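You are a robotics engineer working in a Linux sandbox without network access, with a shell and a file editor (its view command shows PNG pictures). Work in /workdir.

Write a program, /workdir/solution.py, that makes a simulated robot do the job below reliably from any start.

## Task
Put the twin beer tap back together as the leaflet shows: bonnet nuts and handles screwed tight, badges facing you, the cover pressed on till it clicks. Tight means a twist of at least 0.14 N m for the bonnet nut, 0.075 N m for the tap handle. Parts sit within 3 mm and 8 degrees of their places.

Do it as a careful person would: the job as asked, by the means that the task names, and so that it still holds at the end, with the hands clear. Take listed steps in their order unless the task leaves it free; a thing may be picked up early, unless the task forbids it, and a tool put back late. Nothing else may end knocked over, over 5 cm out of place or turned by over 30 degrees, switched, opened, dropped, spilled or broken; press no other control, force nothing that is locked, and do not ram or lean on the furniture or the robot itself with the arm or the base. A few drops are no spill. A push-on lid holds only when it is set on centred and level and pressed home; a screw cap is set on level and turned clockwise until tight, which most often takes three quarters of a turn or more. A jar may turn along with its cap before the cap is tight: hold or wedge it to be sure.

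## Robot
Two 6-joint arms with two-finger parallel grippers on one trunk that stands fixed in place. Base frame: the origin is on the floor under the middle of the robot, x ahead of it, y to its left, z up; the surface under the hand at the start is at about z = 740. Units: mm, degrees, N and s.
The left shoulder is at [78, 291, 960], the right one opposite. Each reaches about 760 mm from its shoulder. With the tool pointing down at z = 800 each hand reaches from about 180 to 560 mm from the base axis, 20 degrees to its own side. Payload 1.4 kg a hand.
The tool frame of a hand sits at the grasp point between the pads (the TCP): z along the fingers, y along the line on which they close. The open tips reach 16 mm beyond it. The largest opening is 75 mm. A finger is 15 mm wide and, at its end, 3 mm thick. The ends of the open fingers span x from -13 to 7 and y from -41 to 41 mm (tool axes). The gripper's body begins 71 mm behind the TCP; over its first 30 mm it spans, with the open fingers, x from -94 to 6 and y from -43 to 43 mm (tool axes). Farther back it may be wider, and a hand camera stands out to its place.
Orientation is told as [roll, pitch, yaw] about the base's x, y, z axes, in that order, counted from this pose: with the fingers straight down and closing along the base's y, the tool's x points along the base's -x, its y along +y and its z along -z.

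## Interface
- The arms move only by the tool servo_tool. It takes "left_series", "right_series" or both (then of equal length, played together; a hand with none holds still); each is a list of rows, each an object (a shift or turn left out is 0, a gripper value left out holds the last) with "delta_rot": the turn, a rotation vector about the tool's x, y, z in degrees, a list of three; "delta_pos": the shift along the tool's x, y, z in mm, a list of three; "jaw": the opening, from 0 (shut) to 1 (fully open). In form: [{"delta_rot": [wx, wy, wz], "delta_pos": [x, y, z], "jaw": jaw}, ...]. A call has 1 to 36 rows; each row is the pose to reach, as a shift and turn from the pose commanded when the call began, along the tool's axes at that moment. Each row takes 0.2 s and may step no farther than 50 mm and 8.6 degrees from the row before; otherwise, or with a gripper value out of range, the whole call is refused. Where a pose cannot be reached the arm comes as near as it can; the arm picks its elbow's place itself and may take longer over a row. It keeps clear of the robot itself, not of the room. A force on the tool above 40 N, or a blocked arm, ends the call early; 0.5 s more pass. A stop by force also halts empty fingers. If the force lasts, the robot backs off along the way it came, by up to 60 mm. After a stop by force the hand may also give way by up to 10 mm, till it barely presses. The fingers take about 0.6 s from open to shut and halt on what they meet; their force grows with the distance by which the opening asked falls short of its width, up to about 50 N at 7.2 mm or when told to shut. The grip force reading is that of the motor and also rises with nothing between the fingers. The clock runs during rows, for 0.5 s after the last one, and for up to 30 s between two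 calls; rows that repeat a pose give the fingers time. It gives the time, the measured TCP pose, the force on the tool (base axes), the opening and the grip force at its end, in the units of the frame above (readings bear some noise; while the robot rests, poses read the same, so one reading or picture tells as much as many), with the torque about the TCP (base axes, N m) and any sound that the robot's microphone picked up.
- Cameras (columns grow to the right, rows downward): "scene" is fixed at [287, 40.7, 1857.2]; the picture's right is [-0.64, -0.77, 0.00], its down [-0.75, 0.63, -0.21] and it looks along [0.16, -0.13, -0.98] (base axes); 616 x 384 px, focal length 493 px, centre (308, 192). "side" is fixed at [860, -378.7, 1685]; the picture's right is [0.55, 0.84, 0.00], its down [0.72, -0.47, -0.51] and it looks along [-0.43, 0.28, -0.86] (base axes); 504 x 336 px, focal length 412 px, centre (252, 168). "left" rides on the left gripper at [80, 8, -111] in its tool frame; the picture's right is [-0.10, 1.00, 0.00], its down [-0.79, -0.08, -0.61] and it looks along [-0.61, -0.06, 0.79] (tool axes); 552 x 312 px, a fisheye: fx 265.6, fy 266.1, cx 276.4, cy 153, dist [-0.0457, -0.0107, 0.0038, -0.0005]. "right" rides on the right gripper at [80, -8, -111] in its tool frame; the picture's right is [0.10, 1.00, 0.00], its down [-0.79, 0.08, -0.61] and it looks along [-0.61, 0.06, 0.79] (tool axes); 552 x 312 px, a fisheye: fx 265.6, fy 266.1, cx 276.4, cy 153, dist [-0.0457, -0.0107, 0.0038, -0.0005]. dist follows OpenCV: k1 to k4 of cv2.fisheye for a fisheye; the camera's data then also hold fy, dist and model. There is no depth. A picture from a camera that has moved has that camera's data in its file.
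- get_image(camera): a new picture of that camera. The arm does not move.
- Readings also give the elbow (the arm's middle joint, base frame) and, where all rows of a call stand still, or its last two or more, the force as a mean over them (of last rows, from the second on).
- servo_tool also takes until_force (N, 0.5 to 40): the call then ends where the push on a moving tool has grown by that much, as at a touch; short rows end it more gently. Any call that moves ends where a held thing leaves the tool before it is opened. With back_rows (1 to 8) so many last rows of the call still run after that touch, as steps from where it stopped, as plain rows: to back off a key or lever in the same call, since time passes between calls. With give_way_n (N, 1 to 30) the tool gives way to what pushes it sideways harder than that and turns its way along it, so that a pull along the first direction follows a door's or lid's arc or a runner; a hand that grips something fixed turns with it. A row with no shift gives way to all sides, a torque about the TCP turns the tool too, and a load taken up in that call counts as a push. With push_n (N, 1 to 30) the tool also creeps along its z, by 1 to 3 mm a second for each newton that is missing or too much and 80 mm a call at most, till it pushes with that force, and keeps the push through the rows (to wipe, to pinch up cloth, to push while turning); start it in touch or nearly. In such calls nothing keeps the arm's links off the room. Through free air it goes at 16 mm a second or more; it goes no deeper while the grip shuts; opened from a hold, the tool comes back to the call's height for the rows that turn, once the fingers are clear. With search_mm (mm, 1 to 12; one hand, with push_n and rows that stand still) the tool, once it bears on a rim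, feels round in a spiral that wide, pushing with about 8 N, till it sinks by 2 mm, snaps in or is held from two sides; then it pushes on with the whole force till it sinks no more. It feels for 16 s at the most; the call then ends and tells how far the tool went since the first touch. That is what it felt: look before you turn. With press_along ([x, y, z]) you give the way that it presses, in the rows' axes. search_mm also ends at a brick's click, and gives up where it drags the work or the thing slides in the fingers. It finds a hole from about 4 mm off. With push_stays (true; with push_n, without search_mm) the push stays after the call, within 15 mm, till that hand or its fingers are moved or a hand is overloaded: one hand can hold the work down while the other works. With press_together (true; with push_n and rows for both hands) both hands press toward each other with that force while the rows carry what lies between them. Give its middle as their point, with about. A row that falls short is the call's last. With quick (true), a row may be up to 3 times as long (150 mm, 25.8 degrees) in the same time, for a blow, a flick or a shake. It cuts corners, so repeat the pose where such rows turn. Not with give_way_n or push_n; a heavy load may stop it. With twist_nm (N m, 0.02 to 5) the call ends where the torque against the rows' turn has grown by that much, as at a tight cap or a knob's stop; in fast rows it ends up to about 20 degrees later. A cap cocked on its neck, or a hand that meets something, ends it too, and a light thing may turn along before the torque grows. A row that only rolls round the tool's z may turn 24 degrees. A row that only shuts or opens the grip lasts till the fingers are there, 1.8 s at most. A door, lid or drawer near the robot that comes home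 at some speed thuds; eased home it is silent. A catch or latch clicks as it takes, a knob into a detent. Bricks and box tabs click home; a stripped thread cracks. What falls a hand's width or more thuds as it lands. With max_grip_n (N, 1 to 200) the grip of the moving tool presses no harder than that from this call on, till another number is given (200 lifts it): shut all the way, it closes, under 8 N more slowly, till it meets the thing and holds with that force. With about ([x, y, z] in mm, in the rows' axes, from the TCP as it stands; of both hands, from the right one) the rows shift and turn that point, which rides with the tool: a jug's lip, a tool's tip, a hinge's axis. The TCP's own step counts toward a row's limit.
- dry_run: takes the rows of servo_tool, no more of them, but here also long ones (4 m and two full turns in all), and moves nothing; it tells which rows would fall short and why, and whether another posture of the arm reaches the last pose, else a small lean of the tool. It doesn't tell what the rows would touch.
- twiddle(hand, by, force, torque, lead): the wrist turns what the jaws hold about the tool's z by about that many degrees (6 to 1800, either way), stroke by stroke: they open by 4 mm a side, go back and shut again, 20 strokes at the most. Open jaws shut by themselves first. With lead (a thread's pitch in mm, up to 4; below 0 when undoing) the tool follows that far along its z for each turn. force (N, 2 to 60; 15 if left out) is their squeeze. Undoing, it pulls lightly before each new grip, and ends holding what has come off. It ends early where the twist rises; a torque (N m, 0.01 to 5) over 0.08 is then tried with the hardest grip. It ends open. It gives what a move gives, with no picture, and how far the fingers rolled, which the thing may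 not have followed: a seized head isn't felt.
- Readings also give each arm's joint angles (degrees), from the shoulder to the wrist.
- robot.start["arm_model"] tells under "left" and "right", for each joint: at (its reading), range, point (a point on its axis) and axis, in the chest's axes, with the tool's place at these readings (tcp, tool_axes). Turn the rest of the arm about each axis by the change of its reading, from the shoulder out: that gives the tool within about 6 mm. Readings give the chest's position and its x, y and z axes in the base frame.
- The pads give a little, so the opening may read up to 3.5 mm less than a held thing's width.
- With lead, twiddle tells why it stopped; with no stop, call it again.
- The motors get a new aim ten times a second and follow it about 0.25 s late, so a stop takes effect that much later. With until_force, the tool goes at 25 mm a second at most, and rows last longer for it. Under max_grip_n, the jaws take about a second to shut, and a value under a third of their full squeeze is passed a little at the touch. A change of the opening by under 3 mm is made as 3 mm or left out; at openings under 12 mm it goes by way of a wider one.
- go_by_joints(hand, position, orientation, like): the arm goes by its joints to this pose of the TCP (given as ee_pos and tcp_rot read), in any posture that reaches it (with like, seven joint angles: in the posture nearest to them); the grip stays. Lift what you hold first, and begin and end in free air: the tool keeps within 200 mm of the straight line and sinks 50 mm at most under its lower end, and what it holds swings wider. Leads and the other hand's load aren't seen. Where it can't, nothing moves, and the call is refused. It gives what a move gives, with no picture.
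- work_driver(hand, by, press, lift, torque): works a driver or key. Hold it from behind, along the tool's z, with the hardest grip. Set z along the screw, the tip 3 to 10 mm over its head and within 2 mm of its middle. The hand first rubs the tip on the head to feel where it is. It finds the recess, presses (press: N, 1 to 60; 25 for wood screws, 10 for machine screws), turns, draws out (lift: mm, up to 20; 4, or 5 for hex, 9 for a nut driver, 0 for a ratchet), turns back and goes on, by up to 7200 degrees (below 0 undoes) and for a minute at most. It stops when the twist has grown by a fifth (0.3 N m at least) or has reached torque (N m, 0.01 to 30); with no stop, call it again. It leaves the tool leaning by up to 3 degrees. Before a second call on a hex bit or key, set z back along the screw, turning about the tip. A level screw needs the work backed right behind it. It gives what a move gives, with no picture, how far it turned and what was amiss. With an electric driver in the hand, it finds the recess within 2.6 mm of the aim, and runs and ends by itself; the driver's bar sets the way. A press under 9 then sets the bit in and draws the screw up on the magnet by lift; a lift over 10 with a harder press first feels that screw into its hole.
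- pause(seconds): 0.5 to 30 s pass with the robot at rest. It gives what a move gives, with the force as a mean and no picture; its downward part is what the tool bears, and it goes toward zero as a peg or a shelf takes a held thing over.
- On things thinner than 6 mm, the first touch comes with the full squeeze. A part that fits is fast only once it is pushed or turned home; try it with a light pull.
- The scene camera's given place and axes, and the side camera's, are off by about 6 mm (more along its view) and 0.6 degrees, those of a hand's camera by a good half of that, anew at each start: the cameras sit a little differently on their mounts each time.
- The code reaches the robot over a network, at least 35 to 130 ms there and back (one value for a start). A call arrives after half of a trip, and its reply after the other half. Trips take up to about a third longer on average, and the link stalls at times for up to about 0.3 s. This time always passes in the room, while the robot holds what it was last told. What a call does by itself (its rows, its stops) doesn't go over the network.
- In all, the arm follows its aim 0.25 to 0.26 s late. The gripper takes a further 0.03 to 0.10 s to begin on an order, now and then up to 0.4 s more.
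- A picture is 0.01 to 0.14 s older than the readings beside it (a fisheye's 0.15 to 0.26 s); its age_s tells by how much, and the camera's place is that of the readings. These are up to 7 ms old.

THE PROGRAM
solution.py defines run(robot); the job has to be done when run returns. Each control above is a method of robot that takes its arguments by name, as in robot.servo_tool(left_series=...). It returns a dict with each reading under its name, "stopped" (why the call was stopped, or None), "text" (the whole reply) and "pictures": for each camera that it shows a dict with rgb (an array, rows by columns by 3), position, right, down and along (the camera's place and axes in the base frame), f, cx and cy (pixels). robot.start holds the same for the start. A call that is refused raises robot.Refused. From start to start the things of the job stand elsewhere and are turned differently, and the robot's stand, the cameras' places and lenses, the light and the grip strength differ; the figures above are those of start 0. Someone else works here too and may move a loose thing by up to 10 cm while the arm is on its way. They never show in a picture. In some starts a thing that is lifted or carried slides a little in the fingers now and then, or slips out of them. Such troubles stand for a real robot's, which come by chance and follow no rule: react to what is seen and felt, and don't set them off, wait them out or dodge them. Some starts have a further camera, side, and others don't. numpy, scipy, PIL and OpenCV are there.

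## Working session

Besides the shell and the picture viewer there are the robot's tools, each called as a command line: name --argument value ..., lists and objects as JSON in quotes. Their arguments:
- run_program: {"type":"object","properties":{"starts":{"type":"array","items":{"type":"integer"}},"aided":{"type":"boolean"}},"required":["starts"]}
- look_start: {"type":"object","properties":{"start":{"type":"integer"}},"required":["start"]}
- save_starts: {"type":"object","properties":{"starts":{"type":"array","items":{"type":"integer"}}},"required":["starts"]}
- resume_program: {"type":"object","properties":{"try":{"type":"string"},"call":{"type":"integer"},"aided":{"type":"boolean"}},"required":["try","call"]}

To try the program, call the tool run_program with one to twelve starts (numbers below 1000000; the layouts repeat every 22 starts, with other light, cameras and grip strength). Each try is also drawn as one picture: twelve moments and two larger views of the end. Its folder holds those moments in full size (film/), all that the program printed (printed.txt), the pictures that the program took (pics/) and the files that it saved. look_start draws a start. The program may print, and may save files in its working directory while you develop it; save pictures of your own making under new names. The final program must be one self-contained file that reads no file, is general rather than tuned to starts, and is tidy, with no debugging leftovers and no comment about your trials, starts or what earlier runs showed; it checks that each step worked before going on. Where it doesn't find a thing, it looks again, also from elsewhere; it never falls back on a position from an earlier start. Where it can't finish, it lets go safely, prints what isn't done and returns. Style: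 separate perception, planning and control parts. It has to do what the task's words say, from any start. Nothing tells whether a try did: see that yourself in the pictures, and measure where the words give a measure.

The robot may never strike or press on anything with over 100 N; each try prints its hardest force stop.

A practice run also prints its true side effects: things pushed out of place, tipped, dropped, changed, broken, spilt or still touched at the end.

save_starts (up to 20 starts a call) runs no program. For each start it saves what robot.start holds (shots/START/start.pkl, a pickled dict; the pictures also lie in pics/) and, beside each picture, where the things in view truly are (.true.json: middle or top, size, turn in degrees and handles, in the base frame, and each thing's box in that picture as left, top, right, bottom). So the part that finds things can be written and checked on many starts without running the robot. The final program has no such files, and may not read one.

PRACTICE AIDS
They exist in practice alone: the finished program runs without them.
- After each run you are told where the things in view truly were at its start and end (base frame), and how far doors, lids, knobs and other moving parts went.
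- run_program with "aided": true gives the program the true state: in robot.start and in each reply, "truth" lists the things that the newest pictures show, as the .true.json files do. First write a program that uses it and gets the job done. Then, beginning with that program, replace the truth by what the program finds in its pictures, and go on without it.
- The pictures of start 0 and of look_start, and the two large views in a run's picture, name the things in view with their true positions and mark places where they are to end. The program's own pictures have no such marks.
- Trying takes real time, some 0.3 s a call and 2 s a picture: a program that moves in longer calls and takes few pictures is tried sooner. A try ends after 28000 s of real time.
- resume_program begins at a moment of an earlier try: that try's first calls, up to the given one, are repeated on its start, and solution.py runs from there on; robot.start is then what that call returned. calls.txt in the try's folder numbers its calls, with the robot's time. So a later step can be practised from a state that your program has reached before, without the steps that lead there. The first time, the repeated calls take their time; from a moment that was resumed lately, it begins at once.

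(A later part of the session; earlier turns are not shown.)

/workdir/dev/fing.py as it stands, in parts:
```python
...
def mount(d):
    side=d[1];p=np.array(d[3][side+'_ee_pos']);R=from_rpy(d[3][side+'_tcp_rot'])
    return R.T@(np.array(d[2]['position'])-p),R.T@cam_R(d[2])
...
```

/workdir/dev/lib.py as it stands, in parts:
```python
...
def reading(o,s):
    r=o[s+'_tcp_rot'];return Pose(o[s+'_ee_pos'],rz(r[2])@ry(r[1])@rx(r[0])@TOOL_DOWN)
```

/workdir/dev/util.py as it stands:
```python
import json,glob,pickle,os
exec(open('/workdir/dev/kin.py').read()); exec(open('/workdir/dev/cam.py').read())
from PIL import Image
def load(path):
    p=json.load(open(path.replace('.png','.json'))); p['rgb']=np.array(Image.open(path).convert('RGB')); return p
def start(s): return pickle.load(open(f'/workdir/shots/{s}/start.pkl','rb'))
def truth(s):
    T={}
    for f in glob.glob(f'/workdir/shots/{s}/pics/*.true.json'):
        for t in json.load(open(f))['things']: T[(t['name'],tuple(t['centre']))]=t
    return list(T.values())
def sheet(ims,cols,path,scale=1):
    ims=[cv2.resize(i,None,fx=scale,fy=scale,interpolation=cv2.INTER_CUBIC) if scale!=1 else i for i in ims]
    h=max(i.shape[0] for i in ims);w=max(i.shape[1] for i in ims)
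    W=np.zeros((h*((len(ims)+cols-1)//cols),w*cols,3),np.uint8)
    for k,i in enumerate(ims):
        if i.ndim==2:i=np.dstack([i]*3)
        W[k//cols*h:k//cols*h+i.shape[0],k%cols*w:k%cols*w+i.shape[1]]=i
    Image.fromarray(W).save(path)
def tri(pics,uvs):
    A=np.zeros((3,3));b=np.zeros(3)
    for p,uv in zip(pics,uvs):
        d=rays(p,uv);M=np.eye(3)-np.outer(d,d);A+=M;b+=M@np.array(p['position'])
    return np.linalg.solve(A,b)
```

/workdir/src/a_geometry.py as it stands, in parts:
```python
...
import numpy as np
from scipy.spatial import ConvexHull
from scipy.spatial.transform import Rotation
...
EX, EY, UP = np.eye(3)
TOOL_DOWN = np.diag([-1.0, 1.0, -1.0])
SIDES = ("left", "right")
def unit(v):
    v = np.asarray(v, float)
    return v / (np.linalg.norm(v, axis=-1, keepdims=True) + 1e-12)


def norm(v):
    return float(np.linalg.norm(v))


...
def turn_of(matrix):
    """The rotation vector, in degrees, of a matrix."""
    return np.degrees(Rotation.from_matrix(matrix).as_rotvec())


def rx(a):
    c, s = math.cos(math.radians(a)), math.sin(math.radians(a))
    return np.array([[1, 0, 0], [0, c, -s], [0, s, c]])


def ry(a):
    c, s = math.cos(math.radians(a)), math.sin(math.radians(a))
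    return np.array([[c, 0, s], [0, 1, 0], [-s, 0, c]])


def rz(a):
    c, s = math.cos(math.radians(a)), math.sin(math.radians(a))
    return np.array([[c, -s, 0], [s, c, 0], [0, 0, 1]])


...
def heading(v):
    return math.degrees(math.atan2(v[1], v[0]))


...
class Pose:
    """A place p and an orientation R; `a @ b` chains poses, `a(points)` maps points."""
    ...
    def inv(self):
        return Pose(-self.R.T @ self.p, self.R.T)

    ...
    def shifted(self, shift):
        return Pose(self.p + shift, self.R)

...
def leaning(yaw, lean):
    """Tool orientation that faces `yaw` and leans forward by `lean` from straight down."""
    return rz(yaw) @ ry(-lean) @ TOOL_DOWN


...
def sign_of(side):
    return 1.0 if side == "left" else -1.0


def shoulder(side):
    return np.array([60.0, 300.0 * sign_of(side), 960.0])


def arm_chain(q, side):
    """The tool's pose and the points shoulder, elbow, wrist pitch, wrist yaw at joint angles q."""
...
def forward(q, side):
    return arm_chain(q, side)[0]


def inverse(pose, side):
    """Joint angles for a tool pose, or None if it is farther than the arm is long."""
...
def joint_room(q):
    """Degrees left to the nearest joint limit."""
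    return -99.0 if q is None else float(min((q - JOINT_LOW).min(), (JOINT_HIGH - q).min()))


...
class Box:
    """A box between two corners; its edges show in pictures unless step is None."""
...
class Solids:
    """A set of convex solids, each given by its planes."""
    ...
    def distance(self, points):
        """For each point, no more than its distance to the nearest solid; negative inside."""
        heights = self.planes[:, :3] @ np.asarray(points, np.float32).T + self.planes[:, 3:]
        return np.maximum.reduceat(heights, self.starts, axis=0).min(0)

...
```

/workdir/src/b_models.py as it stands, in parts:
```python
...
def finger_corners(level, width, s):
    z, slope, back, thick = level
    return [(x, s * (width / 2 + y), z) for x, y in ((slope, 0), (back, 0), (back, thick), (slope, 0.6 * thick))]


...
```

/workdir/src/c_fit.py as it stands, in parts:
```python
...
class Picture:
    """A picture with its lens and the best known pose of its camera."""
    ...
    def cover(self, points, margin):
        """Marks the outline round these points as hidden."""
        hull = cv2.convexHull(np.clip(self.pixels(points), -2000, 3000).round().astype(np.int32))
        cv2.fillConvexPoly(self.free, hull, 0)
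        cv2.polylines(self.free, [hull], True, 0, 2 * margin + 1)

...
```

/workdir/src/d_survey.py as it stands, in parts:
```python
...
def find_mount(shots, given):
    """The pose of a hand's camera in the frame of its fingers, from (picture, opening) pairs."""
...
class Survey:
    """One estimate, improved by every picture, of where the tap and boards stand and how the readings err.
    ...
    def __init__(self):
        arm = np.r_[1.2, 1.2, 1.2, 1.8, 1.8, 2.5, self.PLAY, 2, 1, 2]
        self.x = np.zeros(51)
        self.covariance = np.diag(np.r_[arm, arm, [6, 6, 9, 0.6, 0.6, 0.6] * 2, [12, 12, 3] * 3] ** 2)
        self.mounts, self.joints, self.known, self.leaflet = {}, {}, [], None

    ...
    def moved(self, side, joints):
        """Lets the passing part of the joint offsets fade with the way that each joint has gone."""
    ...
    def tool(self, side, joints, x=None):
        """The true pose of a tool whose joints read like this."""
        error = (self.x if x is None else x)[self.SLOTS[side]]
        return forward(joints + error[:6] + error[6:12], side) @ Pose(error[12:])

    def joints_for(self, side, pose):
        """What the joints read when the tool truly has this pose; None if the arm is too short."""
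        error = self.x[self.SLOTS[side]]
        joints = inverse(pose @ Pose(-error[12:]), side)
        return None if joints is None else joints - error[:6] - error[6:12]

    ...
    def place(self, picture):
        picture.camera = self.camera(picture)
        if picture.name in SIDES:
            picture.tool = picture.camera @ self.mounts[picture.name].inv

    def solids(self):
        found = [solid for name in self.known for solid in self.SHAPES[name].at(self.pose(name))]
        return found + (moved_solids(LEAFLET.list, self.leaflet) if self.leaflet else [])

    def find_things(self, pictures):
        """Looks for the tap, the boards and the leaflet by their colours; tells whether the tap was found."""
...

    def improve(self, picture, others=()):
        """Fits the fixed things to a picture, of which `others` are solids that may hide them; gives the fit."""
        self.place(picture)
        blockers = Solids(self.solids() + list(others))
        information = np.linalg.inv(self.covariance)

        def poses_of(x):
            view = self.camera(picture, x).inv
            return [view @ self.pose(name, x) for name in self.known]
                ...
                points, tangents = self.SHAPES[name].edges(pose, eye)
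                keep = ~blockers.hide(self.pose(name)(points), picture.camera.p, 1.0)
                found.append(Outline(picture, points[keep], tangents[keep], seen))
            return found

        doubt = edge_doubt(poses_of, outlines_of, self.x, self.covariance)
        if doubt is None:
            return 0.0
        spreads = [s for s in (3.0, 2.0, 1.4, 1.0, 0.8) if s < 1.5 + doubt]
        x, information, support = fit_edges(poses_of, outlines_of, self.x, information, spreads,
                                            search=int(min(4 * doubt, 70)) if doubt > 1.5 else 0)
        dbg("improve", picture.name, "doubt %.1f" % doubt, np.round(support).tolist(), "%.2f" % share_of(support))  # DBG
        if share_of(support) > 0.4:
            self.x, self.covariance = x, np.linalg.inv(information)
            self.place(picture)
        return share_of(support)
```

View /workdir/v/a.png

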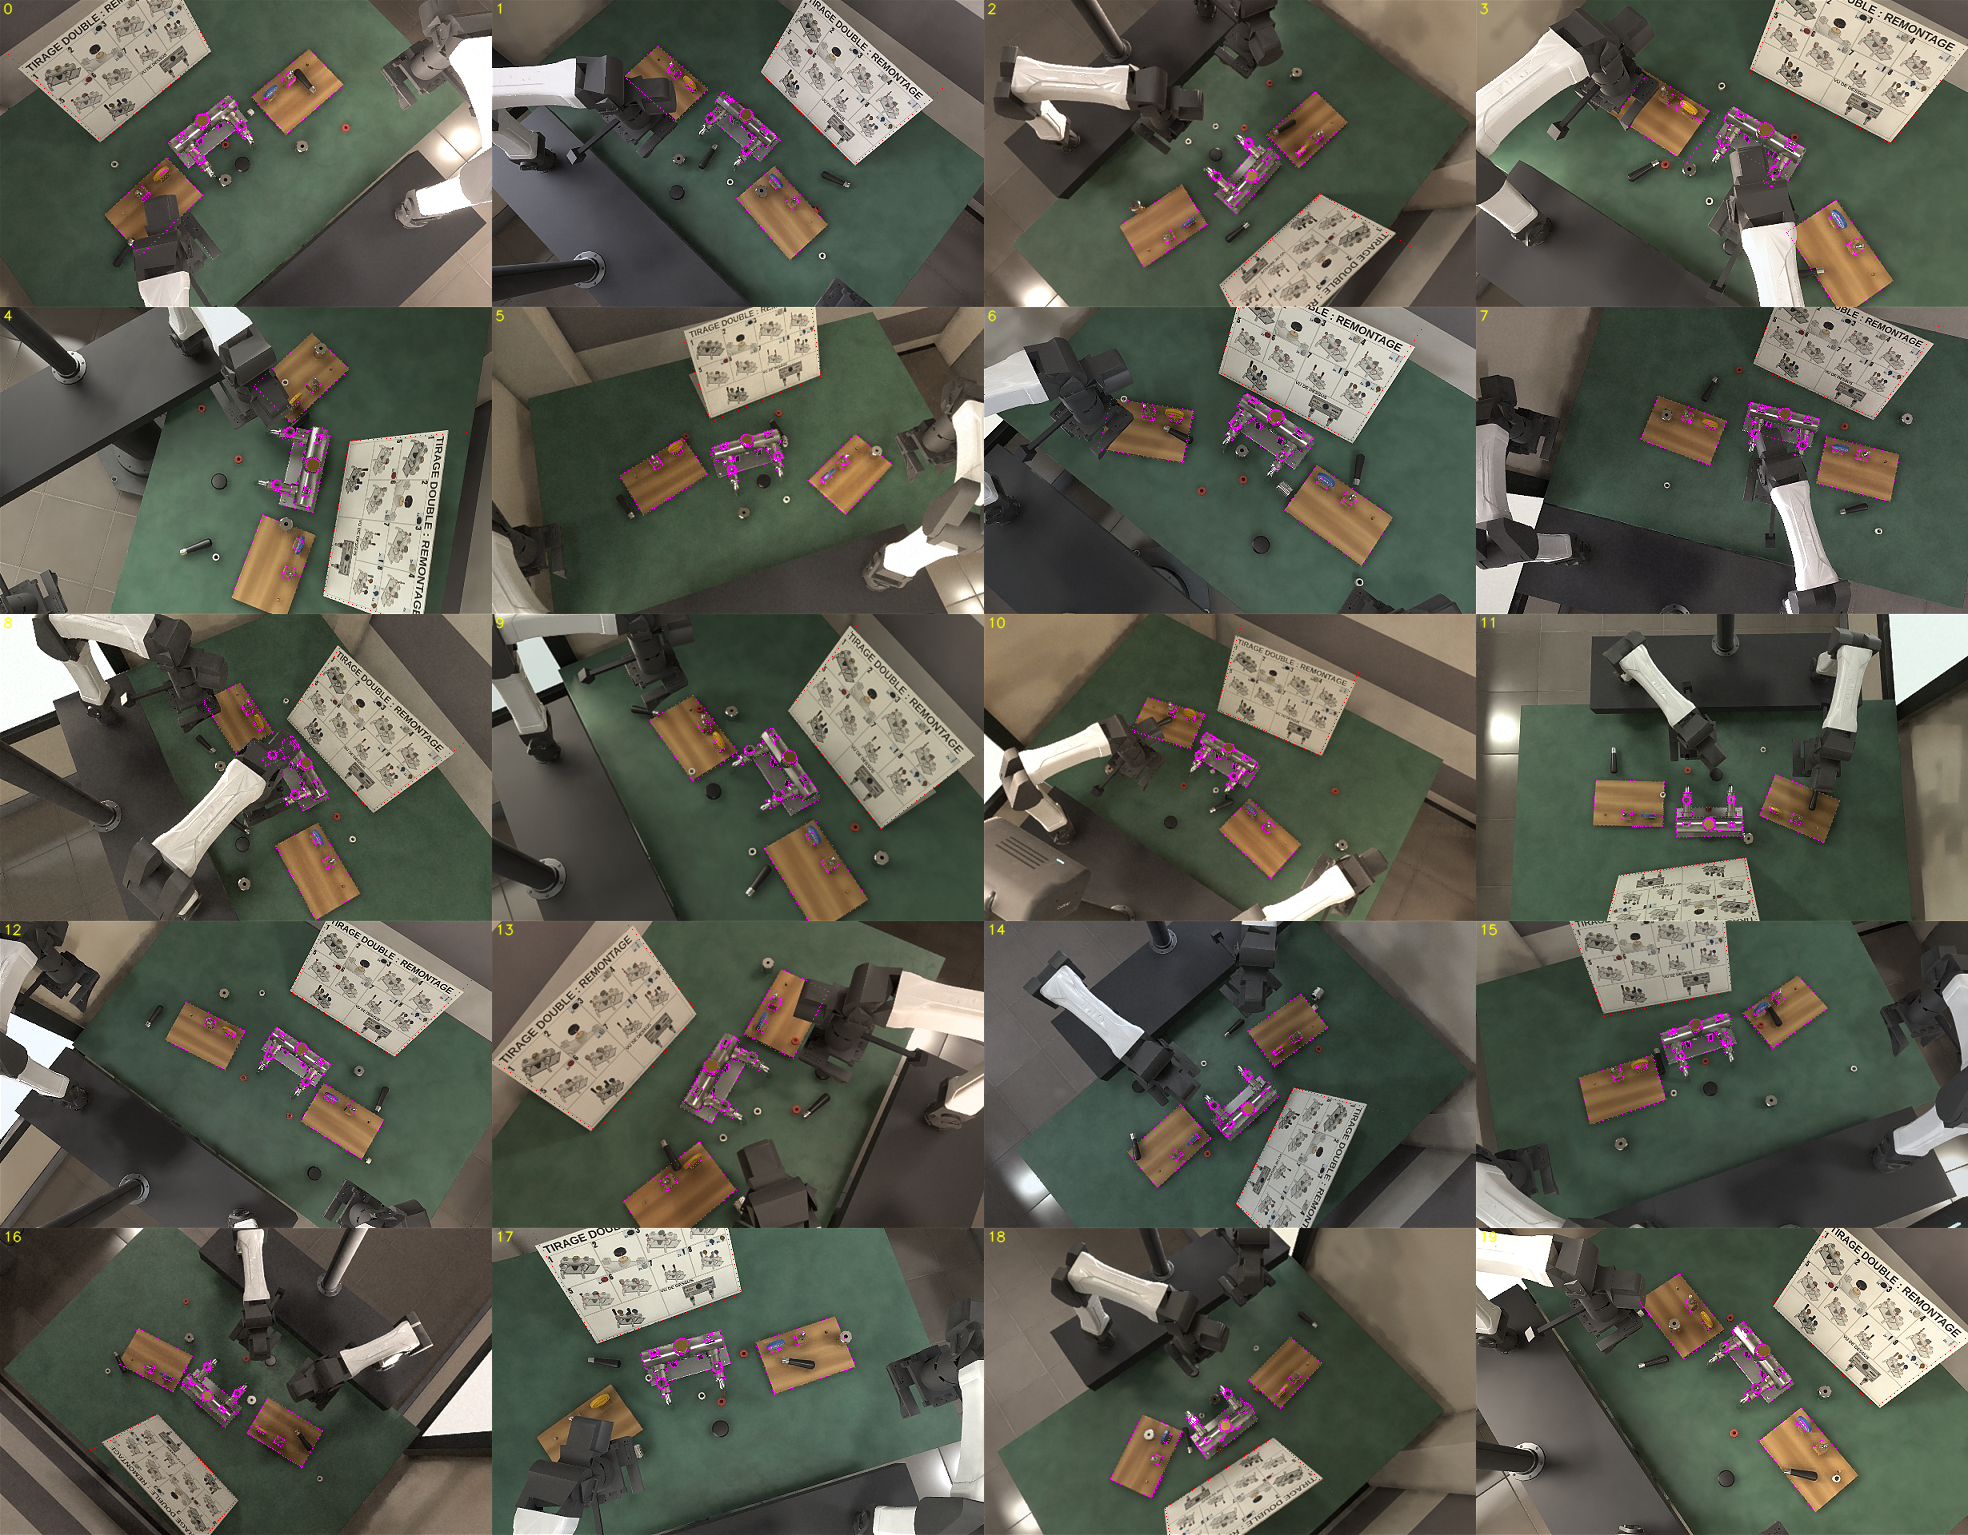

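```bash
cd /workdir/src; cat > m_paths.py <<'E'


# ----------------------------------------------------------------------------
# Planning: clearance and paths
# ----------------------------------------------------------------------------

def finger_balls(width):
    """Balls (x, y, z, radius) in the tool frame that stand for the two fingers."""
    balls = []
    for z in (15.3, 11, 6, 0, -7, -15, -25, -36, -48, -60):
        slope, back, thick = (np.interp(-z, -FINGER_LEVELS[:, 0], FINGER_LEVELS[:, k]) for k in (1, 2, 3))
        radius = min(thick / 2, 17.0 - z)
        for x in np.linspace(slope + radius, back - radius, 3 if z > 5 else 4):
            balls += [(x, s * (width / 2 + thick / 2), z, radius) for s in (1, -1)]
    return np.array(balls)


def palm_balls(side):
    palm = [(x, y, -86, 16) for x in (-80, -56, -32, -8) for y in (-31, 0, 31)]
    back = [(x, y, -120, 24) for x in (-75, -44, -13) for y in (-36, 0, 36)]
    camera = [(x, 8 * sign_of(side), z, r) for x, z, r in ((25, -122, 12), (45, -122, 12), (65, -122, 14), (86, -119, 22))]
    return np.array(palm + back + camera, float)


def link_balls(joints, side):
    """The tool's pose, and balls in the base frame that stand for the forearm and the wrist."""
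    tool, (_, elbow, pitch, yaw) = arm_chain(joints, side)
    balls = [np.r_[elbow + share * (pitch - elbow), 42] for share in (0, 0.25, 0.5, 0.75, 1)]
    return tool, np.array(balls + [np.r_[yaw, 45], np.r_[yaw + 35 * tool.axis, 42]])


def placed(balls, pose):
    return np.column_stack([pose(balls[:, :3]), balls[:, 3]])


class Room:
    """Everything that one hand has to keep clear of."""

    def __init__(self, solids, balls=np.zeros((0, 4))):
        stand = Box((-400, -420, 0), (110, 420, 900), None).solids
        self.solids, self.balls = Solids(list(solids) + stand), balls

    def gap(self, balls, table=True):
        """The least distance between these balls and anything in the room."""
        gaps = self.solids.distance(balls[:, :3])
        if table:
            gaps = np.minimum(gaps, balls[:, 2] - TABLE)
        if len(self.balls):
            between = np.linalg.norm(balls[:, None, :3] - self.balls[:, :3], axis=2) - self.balls[:, 3]
            gaps = np.minimum(gaps, between.min(1))
        return float((gaps - balls[:, 3]).min())


JOINT_LEVERS = np.array([8.0, 8.0, 6.0, 5.0, 4.0, 2.5])


def joint_way(a, b):
    return norm((a - b) * JOINT_LEVERS)


def between(a, b, step):
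    count = max(1, math.ceil(joint_way(a, b) / step))
    return [a + (b - a) * (k + 1) / count for k in range(count)]


def find_path(start, goal, gap_at, side, margin=22.0):
    """Joint-space corners from start to goal along which gap_at stays roomy; None if there is no such path."""
    ends = [(joints, gap_at(joints)) for joints in (start, goal)]

    def clear(joints):
        need = min([margin] + [gap - 2 + 0.15 * joint_way(joints, end) for end, gap in ends])
        return gap_at(joints) >= need

    nodes, random = [start, goal], np.random.default_rng(0)
    for end in (start, goal):
        pose = forward(end, side)
        inward = unit((shoulder(side) - pose.p) * [1, 1, 0])
        nodes += [inverse(pose.shifted(UP * up + inward * back), side)
                  for up, back in ((40, 0), (90, 0), (150, 0), (60, 60), (120, 100), (200, 100), (0, 100))]
    nodes += [start + random.uniform() * (goal - start) + random.normal(0, 1, 6) * [12, 20, 15, 20, 10, 10]
              - [0, 15, 0, 0, 0, 0] for _ in range(40)]
    nodes = nodes[:2] + [joints for joints in nodes[2:] if joint_room(joints) > 3 and clear(joints)]
    cost = np.array([[joint_way(a, b) + 30 for b in nodes] for a in nodes])
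    checked = set()
    for _ in range(150):
        route, before = [1], dijkstra(cost, indices=0, return_predecessors=True)[1]
        while route[0] > 0:
            route.insert(0, before[route[0]])
        if route[0] < 0:
            return None
        for a, b in zip(route, route[1:]):
            if (a, b) not in checked and not all(map(clear, between(nodes[a], nodes[b], 20))):
                cost[a, b] = cost[b, a] = np.inf
                break
            checked.add((a, b))
        else:
            return [nodes[k] for k in route]
    return None


def view_pose(mount, target, yaw, lean, distance, upward=14.0):
    """The tool pose from which the hand's camera sees a target beyond the fingertips."""
    sight = mount.R @ [0, -math.sin(math.radians(upward)), math.cos(math.radians(upward))]
    R = leaning(yaw, lean)
    return Pose(target - R @ (mount.p + distance * sight), R)
E
cat > p_arm.py <<'E'


# ----------------------------------------------------------------------------
# Control: one arm
# ----------------------------------------------------------------------------

class Trouble(Exception):
    """A step did not work out."""


class Arm:
    """Moves one arm to true poses, by way of the survey's estimate of its errors."""

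    def __init__(self, robot, side, survey):
        self.robot, self.side, self.survey = robot, side, survey
        self.read(robot.start)
        self.aim = self.reading
        self.given_mount = self.reading.inv @ Picture(side, robot.start["pictures"][side]).given
        survey.mounts[side] = self.given_mount
        self.load = np.zeros((0, 4))

    def read(self, reply):
        roll, pitch, yaw = reply[self.side + "_tcp_rot"]
        self.reply = reply
        self.reading = Pose(reply[self.side + "_ee_pos"], rz(yaw) @ ry(pitch) @ rx(roll) @ TOOL_DOWN)
        self.joints = inverse(self.reading, self.side)
        self.width = float(reply[self.side + "_grip_width"])
        self.force = np.array(reply[self.side + "_ft_force"], float)
        self.torque = np.array(reply[self.side + "_ft_torque"], float)
        self.survey.moved(self.side, self.joints)

    @property
    def pose(self):
        return self.survey.tool(self.side, self.joints)

    def balls(self, joints=None, width=None):
        """Balls round the arm, the hand and its load when the joints read like this."""
        joints = self.joints if joints is None else joints
        hand = np.concatenate([finger_balls(self.width if width is None else width), palm_balls(self.side), self.load])
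        return np.concatenate([placed(hand, self.survey.tool(self.side, joints)), link_balls(joints, self.side)[1]])

    def send(self, aims, opening=None, **options):
        """Runs through poses as the arm reads them; tells why it stopped early, if it did."""
        rows = [{"delta_pos": self.aim.inv(aim.p).tolist(), "delta_rot": turn_of(self.aim.R.T @ aim.R).tolist()}
                for aim in aims]
        if opening is not None:
            rows[0]["jaw"] = min(1.0, opening / 75.0)
        self.read(self.robot.servo_tool(**{self.side + "_series": rows}, **options))
        self.aim = self.reading if self.reply["stopped"] else aims[-1]
        trace(self, aims, opening, options)  # DBG
        return self.reply["stopped"]

    def travel(self, goal, room, opening=None):
        """Goes through free air to the pose where the joints read `goal`."""
        hand = np.concatenate([finger_balls(max(self.width, opening or 0)), palm_balls(self.side), self.load])

        def gap_at(joints):
            links = link_balls(joints, self.side)[1]
            return room.gap(np.concatenate([placed(hand, self.survey.tool(self.side, joints)), links]))

        corners = find_path(self.joints, goal, gap_at, self.side)
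        if corners is None:
            raise Trouble("there is no free way for the %s hand" % self.side)
        aims, last = [], self.aim
        for a, b in zip(corners, corners[1:]):
            steps = [forward(joints, self.side) for joints in between(a, b, 5)]
            for pose, following in zip(steps, steps[1:] + [None]):
                if following is None or norm(following.p - last.p) > 40 or norm(turn_of(following.R @ last.R.T)) > 7.5:
                    aims.append(last := pose)
        aims.append(last)
        for first in range(0, len(aims), 36):
            if self.send(aims[first:first + 36], opening):
                raise Trouble("the %s hand was stopped on its way" % self.side)

    def picture(self):
        picture = Picture(self.side, self.robot.get_image(camera=self.side)["pictures"][self.side])
        picture.joints = self.joints
        self.survey.place(picture)
        return picture
E
sed -i 's/^from scipy.spatial import ConvexHull/from scipy.sparse.csgraph import dijkstra\nfrom scipy.spatial import ConvexHull/' a_geometry.py
python - <<'E'
s=open('/workdir/src/d_survey.py').read()
s=s.replace("[12, 12, 3] * 3","[25, 25, 4] * 3").replace("def improve(self, picture, others=()):","def improve(self, picture, others=(), near=False):")
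s=s.replace("        spreads = [s for s","        doubt = min(doubt, 1.5) if near else doubt\n        spreads = [s for s")
open('/workdir/src/d_survey.py','w').write(s)
E
cd ../dev; cat > dbg.py <<'E'


# ---- development only ----
import pickle, time, os
_LOG = []
def dbg(*a):
    if not _LOG: _LOG.append(open('log.txt', 'a'))
    print(*[np.round(v, 2).tolist() if isinstance(v, np.ndarray) else round(v, 2) if isinstance(v, float) else v for v in a], file=_LOG[0], flush=True)
TRACE = []
def words(reply):
    return ' / '.join(l for l in reply['text'].split('\n') if l.strip() and not l.startswith(('left_', 'right_', 'time', 'chest')))
def trace(arm, aims, opening, options):
    TRACE.append((arm.side, aims[-1].p, aims[-1].R, arm.joints, arm.reply[arm.side + '_joint angles'], arm.force, arm.torque, len(aims)))
    dbg('  send', arm.side[0], len(aims), 'to', arm.pose.p.round(1), 'err', (arm.reading.p - aims[-1].p).round(1), turn_of(arm.reading.R @ aims[-1].R.T).round(1), 'F', arm.force, 'T', arm.torque, 'w', arm.width, arm.reply[arm.side + '_finger_force'], options or '', words(arm.reply))
E
cat > build.sh <<'E'
#!/bin/bash
# usage: build.sh experiment.py  -> solution.py
cd /workdir; cat src/[a-y]_*.py dev/dbg.py ${1:-src/z_run.py} > solution.py; python -m py_compile solution.py && wc -l solution.py
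E
chmod +x build.sh
cat > x0.py <<'E'

def setup(robot):
    S=Survey();A={s:Arm(robot,s,S) for s in SIDES}
    def room(side):
        o=A['left' if side=='right' else 'right']
        return Room(S.solids(),o.balls())
    for s in SIDES:
        A[s].travel(inverse(Pose((230,560*sign_of(s),1000),leaning(50*sign_of(s),0)),s),room(s))
    pics=[Picture(c,robot.get_image(camera=c)['pictures'][c]) for c in('scene','side') if c in robot.start['pictures']]
    S.find_things(pics[:1])
    for k,p in enumerate(pics):S.improve(p,near=k==0)
    tap=S.pose('tap')
    def snap(a):
        p=a.picture();blank(p,a);S.improve(p);return p
    def blank(p,a):
        for s in(1,-1):
            c=np.array([q for l in FINGER_LEVELS for q in finger_corners(l,a.width,s)])
            p.cover(p.tool(c),3)
    for s in SIDES:
        a=A[s];sh=shoulder(s);tg=tap((-40,0,60));yaw=heading(tg-sh)
        if norm((tg-sh)[:2])>750: continue
        a.travel(inverse(Pose(sh+rz(yaw)@[230,0,0],leaning(yaw,10)),s),room(s))
        shots=[(a.picture(),a.width)];a.send([a.aim]*5,24);shots.append((a.picture(),a.width));a.send([a.aim]*4,75)
        S.mounts[s],sup=find_mount(shots,a.given_mount);dbg('mount',S.mounts[s].p-a.given_mount.p,sup)
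        snap(a)
        for dy,lean,dist in((0,20,330),(30,30,300),(-30,35,280),(0,45,260),(0,15,240)):
            q=S.joints_for(s,view_pose(S.mounts[s],tg,yaw+dy,lean,dist))
            if joint_room(q)>3 and room(s).gap(a.balls(q))>30:
                a.travel(q,room(s));snap(a)
        dbg('x',s,S.x[S.SLOTS[s]],S.x[42:],np.sqrt(np.diag(S.covariance))[42:])
        a.travel(inverse(Pose((230,560*sign_of(s),1000),leaning(50*sign_of(s),0)),s),room(s))
    return S,A,room,snap
E
cat > x1.py <<'E'
def run(robot):
    S,A,room,snap=setup(robot)
    rnd=np.random.default_rng(1);D=[]
    for s in SIDES:
        a=A[s];tg=S.pose('tap')((NECK_X,TAP_Y*sign_of(s),150));yaw=heading(tg-shoulder(s))
        q0=S.joints_for(s,Pose(tg,leaning(yaw,30)))
        a.travel(q0,room(s));snap(a)
        for k in range(24):
            q=q0+rnd.normal(0,1,6)*[.7,.7,.7,1,1,1.5]*(1 if k<12 else .4)
            a.send([forward(q,s)]*2);p=a.picture();D.append((s,q,a.joints,a.reply[s+'_joint angles'],p.rgb,p.given.p,p.given.R))
        a.travel(inverse(Pose((230,560*sign_of(s),1000),leaning(50*sign_of(s),0)),s),room(s))
    pickle.dump((D,TRACE,S.x,S.covariance,{s:(m.p,m.R) for s,m in S.mounts.items()},S.known),open('d.pkl','wb'))
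E
cat x0.py x1.py > x.py; ./build.sh dev/x.py
```

```text
1009 solution.py
```

run_program --starts '[0,3,13]' --aided true

```text
start 0: the program crashed; ended at 3 s after 1 calls; force stops 0; side effects: none; picture: runs/008_start0/film.png
truly, at the start (base frame, mm): seat ring middle [669.0, 201.0, 746.0], turned -77.0 degrees; ball lever middle [547.0, 189.0, 788.0], turned -85.0 degrees; friction ring middle [512.0, -75.0, 744.0], turned -126.0 degrees; beer badge middle [553.0, 114.0, 783.0], turned -85.0 degrees; seat ring middle [540.0, -192.0, 749.0], turned 3.0 degrees; ball lever middle [542.0, -339.0, 788.0], turned -89.0 degrees; friction ring middle [329.0, -373.0, 744.0], turned -37.0 degrees; water badge middle [540.0, -264.0, 783.0], turned -89.0 degrees; bonnet nut middle [431.0, -10.0, 757.0], turned -172.0 degrees; tap handle middle [456.0, 322.0, 755.0], turned 47.0 degrees; bonnet nut middle [366.0, -233.0, 757.0], turned 152.0 degrees; tap handle middle [508.0, -372.0, 761.0], turned 179.0 degrees; manifold cover middle [438.0, -75.0, 747.0], turned -50.0 degrees; parts board middle [507.0, 186.0, 759.0], turned -85.0 degrees; parts board middle [502.0, -340.0, 759.0], turned -89.0 degrees
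truly, at the end (base frame, mm): seat ring middle [669.0, 201.0, 746.0], turned -77.0 degrees; ball lever middle [547.0, 189.0, 788.0], turned -85.0 degrees; friction ring middle [512.0, -75.0, 744.0], turned -126.0 degrees; beer badge middle [553.0, 114.0, 783.0], turned -85.0 degrees; seat ring middle [540.0, -192.0, 749.0], turned 3.0 degrees; ball lever middle [542.0, -339.0, 788.0], turned -89.0 degrees; friction ring middle [329.0, -373.0, 744.0], turned -37.0 degrees; water badge middle [540.0, -264.0, 783.0], turned -89.0 degrees; bonnet nut middle [431.0, -10.0, 757.0], turned -172.0 degrees; tap handle middle [456.0, 322.0, 755.0], turned 47.0 degrees; bonnet nut middle [366.0, -233.0, 757.0], turned 152.0 degrees; tap handle middle [508.0, -372.0, 761.0], turned 179.0 degrees; manifold cover middle [438.0, -75.0, 747.0], turned -50.0 degrees; parts board middle [502.0, -340.0, 759.0], turned -89.0 degrees
Traceback (most recent call last):
  File "solution.py", line 999, in run
    S,A,room,snap=setup(robot)
                  ~~~~~^^^^^^^
  File "solution.py", line 973, in setup
    A[s].travel(inverse(Pose((230,560*sign_of(s),1000),leaning(50*sign_of(s),0)),s),room(s))
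    ~~~~~~~~~~~^^^^^^^^^^^^^^^^^^^^^^^^^^^^^^^^^^^^^^^^^^^^^^^^^^^^^^^^^^^^^^^^^^^^^^^^^^^^^
  File "solution.py", line 945, in travel
    raise Trouble("the %s hand was stopped on its way" % self.side)
<run_path>.Trouble: the left hand was stopped on its way

start 3: the program ran to its end; ended at 129 s after 136 calls; force stops 0; side effects: none; picture: runs/008_start3/film.png
truly, at the start (base frame, mm): seat ring middle [608.0, 162.0, 746.0], turned 105.0 degrees; ball lever middle [498.0, 267.0, 788.0], turned -91.0 degrees; friction ring middle [347.0, 169.0, 744.0], turned 82.0 degrees; beer badge middle [496.0, 192.0, 783.0], turned -91.0 degrees; seat ring middle [327.0, 22.0, 746.0], turned 138.0 degrees; ball lever middle [417.0, -335.0, 788.0], turned -115.0 degrees; friction ring middle [586.0, -77.0, 744.0], turned 100.0 degrees; water badge middle [450.0, -267.0, 783.0], turned -115.0 degrees; bonnet nut middle [365.0, 105.0, 757.0], turned 31.0 degrees; tap handle middle [303.0, 207.0, 751.0], turned -25.0 degrees; bonnet nut middle [407.0, -107.0, 757.0], turned -2.0 degrees; tap handle middle [301.0, -265.0, 756.0], turned -140.0 degrees; manifold cover middle [262.0, -84.0, 747.0], turned -165.0 degrees; parts board middle [458.0, 267.0, 759.0], turned -91.0 degrees; parts board middle [381.0, -317.0, 759.0], turned -115.0 degrees
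truly, at the end (base frame, mm): seat ring middle [608.0, 162.0, 746.0], turned 105.0 degrees; ball lever middle [498.0, 267.0, 788.0], turned -91.0 degrees; friction ring middle [347.0, 169.0, 744.0], turned 82.0 degrees; beer badge middle [496.0, 192.0, 783.0], turned -91.0 degrees; seat ring middle [327.0, 22.0, 746.0], turned 138.0 degrees; ball lever middle [417.0, -335.0, 788.0], turned -115.0 degrees; friction ring middle [586.0, -77.0, 744.0], turned 100.0 degrees; water badge middle [450.0, -267.0, 783.0], turned -115.0 degrees; bonnet nut middle [365.0, 105.0, 757.0], turned 31.0 degrees; tap handle middle [303.0, 207.0, 751.0], turned -25.0 degrees; bonnet nut middle [407.0, -107.0, 757.0], turned -2.0 degrees; tap handle middle [301.0, -265.0, 756.0], turned -140.0 degrees; manifold cover middle [262.0, -84.0, 747.0], turned -165.0 degrees; parts board middle [381.0, -317.0, 759.0], turned -115.0 degrees; parts board middle [458.0, 267.0, 759.0], turned -91.0 degrees

start 13: the program crashed; ended at 3 s after 1 calls; force stops 0; side effects: none; picture: runs/008_start13/film.png
truly, at the start (base frame, mm): seat ring middle [482.0, -32.0, 746.0], turned 126.0 degrees; ball lever middle [544.0, 125.0, 788.0], turned -113.0 degrees; friction ring middle [351.0, -187.0, 744.0], turned 137.0 degrees; beer badge middle [514.0, 56.0, 783.0], turned -113.0 degrees; seat ring middle [437.0, -134.0, 746.0], turned 143.0 degrees; ball lever middle [537.0, -425.0, 788.0], turned -90.0 degrees; friction ring middle [437.0, -354.0, 754.0], turned 66.0 degrees; water badge middle [537.0, -350.0, 783.0], turned -90.0 degrees; bonnet nut middle [362.0, 87.0, 756.0], turned 65.0 degrees; tap handle middle [575.0, 69.0, 758.0], turned -69.0 degrees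; bonnet nut middle [610.0, -527.0, 757.0], turned 54.0 degrees; tap handle middle [309.0, -219.0, 751.0], turned 69.0 degrees; manifold cover middle [333.0, -315.0, 747.0], turned 33.0 degrees; parts board middle [507.0, 140.0, 759.0], turned -113.0 degrees; parts board middle [497.0, -425.0, 759.0], turned -90.0 degrees
truly, at the end (base frame, mm): seat ring middle [482.0, -32.0, 746.0], turned 126.0 degrees; ball lever middle [544.0, 125.0, 788.0], turned -113.0 degrees; friction ring middle [351.0, -187.0, 744.0], turned 137.0 degrees; beer badge middle [514.0, 56.0, 783.0], turned -113.0 degrees; seat ring middle [437.0, -134.0, 746.0], turned 143.0 degrees; ball lever middle [537.0, -425.0, 788.0], turned -90.0 degrees; friction ring middle [437.0, -354.0, 754.0], turned 66.0 degrees; water badge middle [537.0, -350.0, 783.0], turned -90.0 degrees; bonnet nut middle [362.0, 87.0, 756.0], turned 65.0 degrees; tap handle middle [575.0, 69.0, 758.0], turned -69.0 degrees; bonnet nut middle [610.0, -527.0, 757.0], turned 54.0 degrees; tap handle middle [309.0, -219.0, 751.0], turned 69.0 degrees; manifold cover middle [333.0, -315.0, 747.0], turned 33.0 degrees; parts board middle [497.0, -425.0, 759.0], turned -90.0 degrees; parts board middle [507.0, 140.0, 759.0], turned -113.0 degrees
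Traceback (most recent call last):
  File "solution.py", line 999, in run
    S,A,room,snap=setup(robot)
                  ~~~~~^^^^^^^
  File "solution.py", line 973, in setup
    A[s].travel(inverse(Pose((230,560*sign_of(s),1000),leaning(50*sign_of(s),0)),s),room(s))
    ~~~~~~~~~~~^^^^^^^^^^^^^^^^^^^^^^^^^^^^^^^^^^^^^^^^^^^^^^^^^^^^^^^^^^^^^^^^^^^^^^^^^^^^^
  File "solution.py", line 945, in travel
    raise Trouble("the %s hand was stopped on its way" % self.side)
<run_path>.Trouble: the left hand was stopped on its way
```

```bash
cd /workdir/runs; cat 008_start0/log.txt 008_start13/log.txt; cut -c1-230 008_start3/log.txt | head -50
```

```text
  send l 13 to [254.0, 534.0, 1003.7] err [24.0, -26.0, 3.7] [-0.5, 0.6, -4.3] F [4.3, 0.6, 2.5] T [-0.12, 0.06, 0.04] w 75.0 0.0  left joints allow a turn about the tool's z of: [120.0, -130.0] / the left forearm leant on something, up to 23 N / stops so far: 1 / stopped in row 13 (left hand): the arm was blocked; the commanded pose is now the measured one
  send l 16 to [326.0, 447.6, 1002.9] err [96.0, -112.4, 2.9] [-2.1, -1.3, -14.4] F [2.0, -0.9, 0.8] T [-0.09, -0.01, 0.01] w 75.0 0.1  left joints allow a turn about the tool's z of: [130.0, -120.0] / the left forearm leant on something, up to 15 N / stops so far: 1 / stopped in row 13 (left hand): the arm was blocked (forearm on something outside); the commanded pose is now the measured one
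  send l 10 to [231.8, 559.1, 1001.7] err [1.8, -0.9, 1.7] [0.4, -0.1, 0.3] F [-2.3, -2.5, -1.9] T [0.0, 0.02, 0.02] w 75.0 0.0  left joints allow a turn about the tool's z of: [110.0, -130.0]
  send r 16 to [231.5, -559.3, 999.1] err [1.5, 0.7, -0.9] [-0.3, 0.0, -0.0] F [-2.4, 2.7, -1.7] T [-0.03, -0.04, -0.03] w 75.0 0.1  right joints allow a turn about the tool's z of: [130.0, -110.0]
tap [541.15, -3.66, 1.08] 0.99
left board [468.54, 278.25, -0.58] 0.98
right board [393.8, -308.28, -27.18] 0.86
leaflet [705.31, -85.86, 2.76] 0.93
improve scene doubt 1.5 [[176.0, 311.0], [62.0, 95.0], [69.0, 101.0]] 0.61
improve side doubt 5.9 [[14.0, 225.0], [1.0, 46.0], [9.0, 66.0]] 0.07
  send l 14 to [249.7, 166.8, 957.0] err [1.4, -1.1, -3.0] [-0.0, 0.1, -0.4] F [2.5, -1.7, 1.9] T [0.01, 0.04, 0.0] w 75.0 0.1  left joints allow a turn about the tool's z of: [120.0, -120.0]
  send l 5 to [250.2, 166.9, 957.2] err [1.9, -1.0, -2.8] [0.1, 0.1, -0.2] F [-0.8, 1.8, -1.5] T [-0.03, 0.02, -0.01] w 24.2 0.1  left joints allow a turn about the tool's z of: [120.0, -120.0]
  send l 4 to [250.0, 166.7, 957.2] err [1.7, -1.2, -2.8] [0.1, 0.1, -0.0] F [0.7, 0.3, 0.0] T [0.0, -0.01, 0.01] w 75.0 0.0  left joints allow a turn about the tool's z of: [120.0, -120.0]
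mount [-2.91, -2.14, 3.33] 0.68
improve left doubt 12.9 [[127.0, 294.0], [48.0, 101.0], [7.0, 13.0]] 0.45
  send l 6 to [401.2, 69.5, 964.7] err [-2.4, 1.9, -0.3] [0.4, -0.2, -0.1] F [-4.5, 3.3, -1.3] T [0.08, -0.01, 0.02] w 75.0 0.1  left joints allow a turn about the tool's z of: [120.0, -120.0]
improve left doubt 2.9 [[209.0, 424.0], [8.0, 20.0], [35.0, 86.0]] 0.47
  send l 6 to [375.8, 11.5, 924.0] err [-1.0, 0.7, -0.3] [0.2, 0.4, -0.3] F [0.4, 0.4, 0.3] T [0.03, 0.05, -0.05] w 75.0 0.1  left joints allow a turn about the tool's z of: [160.0, -80.0]
improve left doubt 2.3 [[196.0, 448.0], [33.0, 78.0], [40.0, 89.0]] 0.44
  send l 11 to [452.3, 99.0, 904.2] err [0.2, 0.5, 1.1] [0.3, 0.2, 0.4] F [-0.2, 0.1, 1.2] T [0.04, 0.02, 0.07] w 75.0 0.0  left joints allow a turn about the tool's z of: [80.0, -160.0]
improve left doubt 2.4 [[219.0, 490.0], [0.0, 0.0], [16.0, 32.0]] 0.45
  send l 7 to [459.9, 22.6, 904.9] err [0.1, -1.4, 0.7] [-0.4, -0.1, -0.4] F [-5.6, 3.9, -2.5] T [-0.02, -0.01, -0.01] w 75.0 0.1  left joints allow a turn about the tool's z of: [120.0, -120.0]
improve left doubt 2.8 [[263.0, 554.0], [1.0, 2.0], [43.0, 98.0]] 0.47
x left [0.17, -0.3, 0.56, -0.1, 2.14, -1.19, -0.04, 0.04, 0.02, 0.03, -0.06, -0.01, -0.62, -0.7, 1.45] [534.22, -5.54, 0.31, 457.77, 271.53, -0.97, 384.69, -313.26, -25.08] [2.92, 4.04, 0.46, 2.01, 3.57, 0.51, 5.04, 3.12, 0.5]
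  send l 19 to [226.1, 560.3, 999.8] err [1.2, -1.7, 1.6] [0.0, -0.1, 0.1] F [-1.7, -2.8, -3.1] T [0.01, -0.03, 0.05] w 75.0 0.1  left joints allow a turn about the tool's z of: [110.0, -130.0]
  send r 14 to [251.0, -171.5, 960.8] err [0.5, -0.4, 0.8] [-0.0, 0.4, 0.3] F [2.6, 1.5, 0.4] T [0.0, 0.03, 0.02] w 75.0 0.1  right joints allow a turn about the tool's z of: [120.0, -120.0]
  send r 5 to [251.4, -171.2, 960.7] err [0.9, -0.1, 0.7] [0.1, 0.3, -0.0] F [-2.2, -1.0, -0.3] T [0.01, -0.01, 0.02] w 24.0 0.0  right joints allow a turn about the tool's z of: [120.0, -120.0]
  send r 4 to [251.4, -171.2, 960.7] err [0.9, -0.1, 0.7] [-0.0, 0.2, 0.0] F [0.0, -0.6, 0.7] T [-0.05, 0.01, 0.0] w 74.8 0.0  right joints allow a turn about the tool's z of: [120.0, -120.0]
mount [0.1, -0.13, -4.27] 0.68
improve right doubt 12.3 [[127.0, 286.0], [1.0, 2.0], [45.0, 97.0]] 0.45
  send r 6 to [405.6, -74.5, 958.0] err [-0.1, -1.3, -0.9] [-0.3, 0.0, -0.1] F [-5.3, -3.3, -1.8] T [-0.02, -0.06, -0.02] w 74.8 0.1  right joints allow a turn about the tool's z of: [120.0, -120.0]
improve right doubt 2.5 [[190.0, 437.0], [41.0, 79.0], [0.0, 0.0]] 0.45
  send r 6 to [449.9, -112.3, 920.2] err [0.0, -2.3, 1.1] [-0.4, -0.2, -0.3] F [-0.2, -0.1, 1.8] T [-0.02, 0.0, -0.03] w 74.8 0.0  right joints allow a turn about the tool's z of: [160.0, -80.0]
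improve right doubt 2.3 [[183.0, 460.0], [13.0, 31.0], [0.0, 0.0]] 0.40
  send r 10 to [388.3, -18.1, 896.8] err [-1.0, -1.1, -1.6] [-0.4, 0.6, 0.2] F [0.3, 1.8, -0.4] T [-0.06, 0.07, 0.01] w 74.8 0.1  right joints allow a turn about the tool's z of: [80.0, -160.0]
improve right doubt 2.4 [[196.0, 457.0], [57.0, 110.0], [15.0, 41.0]] 0.44
  send r 6 to [463.3, -28.4, 900.1] err [1.4, 1.8, 2.0] [0.2, -0.5, -0.4] F [-6.3, -6.4, -2.2] T [0.03, -0.07, -0.05] w 74.8 0.1  right joints allow a turn about the tool's z of: [120.0, -120.0]
improve right doubt 2.7 [[252.0, 570.0], [51.0, 95.0], [0.0, 0.0]] 0.46
x right [-0.07, 0.1, 0.02, 1.43, 1.14, 0.94, -0.04, -0.05, -0.03, 0.06, 0.1, 0.11, -0.69, 0.7, 1.48] [530.09, -10.73, -0.31, 456.51, 266.89, -1.48, 377.19, -316.99, -25.71] [1.42, 2.46, 0.25, 1.83, 2.24, 0.29, 1.95, 2.0, 0.31]
  send r 19 to [226.3, -557.7, 996.5] err [1.4, -0.9, -2.8] [-0.2, -0.1, -0.1] F [3.5, -3.1, 1.6] T [-0.03, -0.01, -0.03] w 74.8 0.1  right joints allow a turn about the tool's z of: [130.0, -110.0]
  send l 18 to [455.5, 61.2, 889.1] err [1.0, 1.5, -1.0] [0.2, 0.0, -0.2] F [2.0, -1.5, 1.2] T [0.06, 0.04, 0.05] w 75.0 0.1  left joints allow a turn about the tool's z of: [120.0, -120.0]
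improve left doubt 2.7 [[235.0, 513.0], [2.0, 3.0], [42.0, 88.0]] 0.46
  send l 2 to [456.7, 59.6, 885.3] err [-0.1, 0.9, -0.7] [-0.0, 0.2, -0.3] F [-3.8, 2.7, -0.5] T [0.0, 0.09, -0.03] w 75.0 0.1  left joints allow a turn about the tool's z of: [120.0, -120.0]
  send l 2 to [454.0, 63.5, 884.7] err [1.3, -0.4, -0.2] [0.3, -0.6, -0.4] F [-0.1, -1.1, 0.1] T [0.01, -0.03, -0.01] w 75.0 0.0  left joints allow a turn about the tool's z of: [120.0, -120.0]
  send l 2 to [456.3, 64.1, 889.8] err [0.3, -0.3, -1.9] [-0.0, 0.0, 0.3] F [2.3, -0.9, -0.8] T [-0.01, 0.01, 0.06] w 75.0 0.1  left joints allow a turn about the tool's z of: [120.0, -120.0]
  send l 2 to [458.0, 65.8, 890.2] err [-0.8, 0.3, -1.4] [0.2, 0.3, -0.4] F [2.8, -2.1, -0.3] T [-0.05, 0.04, -0.03] w 75.0 0.1  left joints allow a turn about the tool's z of: [120.0, -120.0]
  send l 2 to [467.0, 72.1, 899.1] err [1.8, 0.3, -2.3] [0.3, 0.2, 0.2] F [-0.6, -0.2, -2.3] T [-0.03, -0.03, 0.05] w 75.0 0.1  left joints allow a turn about the tool's z of: [120.0, -120.0]
  send l 2 to [446.0, 51.6, 895.8] err [2.7, -2.7, 1.4] [-0.2, -0.7, -0.5] F [-0.9, 0.7, 1.0] T [-0.05, -0.03, -0.01] w 75.0 0.0  left joints allow a turn about the tool's z of: [120.0, -120.0]
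  send l 2 to [453.1, 59.8, 895.6] err [-1.2, -0.4, -2.4] [0.3, 0.3, 0.3] F [4.8, -1.2, -1.6] T [-0.05, 0.02, 0.05] w 75.0 0.1  left joints allow a turn about the tool's z of: [120.0, -120.0]
  send l 2 to [453.2, 59.7, 895.0] err [-2.1, -1.0, -0.1] [-0.2, 0.3, -0.2] F [-1.6, 1.4, 0.2] T [0.01, 0.06, -0.01] w 75.0 0.1  left joints allow a turn about the tool's z of: [120.0, -120.0]
  send l 2 to [454.6, 58.4, 885.2] err [-0.3, -0.5, 0.3] [-0.2, 0.4, -0.0] F [-4.1, 2.8, -0.2] T [-0.05, 0.05, 0.03] w 75.0 0.0  left joints allow a turn about the tool's z of: [120.0, -120.0]
  send l 2 to [449.8, 54.3, 890.6] err [2.2, -0.1, -1.5] [0.2, -0.4, 0.1] F [5.4, -1.4, 0.0] T [0.01, -0.02, 0.05] w 75.0 0.0  left joints allow a turn about the tool's z of: [120.0, -120.0]
```

```bash
cd /workdir/dev; ls ../runs/008_start0/film; python - <<'E'
from lib import *
ims=[]
for s in(0,13):
    f=sorted(glob.glob(f'../runs/008_start{s}/film/*'));print([Image.open(x).size for x in f[-3:]])
    ims+=[np.array(Image.open(x).convert('RGB')) for x in f[-3:]]
sheet(ims,3,'../v/a.png')
E
```

```text
00_0s.png
01_0s.png
02_0s.png
03_0s.png
04_0s.png
05_0s.png
06_3s.png
07_3s.png
08_3s.png
09_3s.png
10_3s.png
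11_3s.png
[(640, 400), (640, 400), (640, 400)]
[(640, 400), (640, 400), (640, 400)]
```

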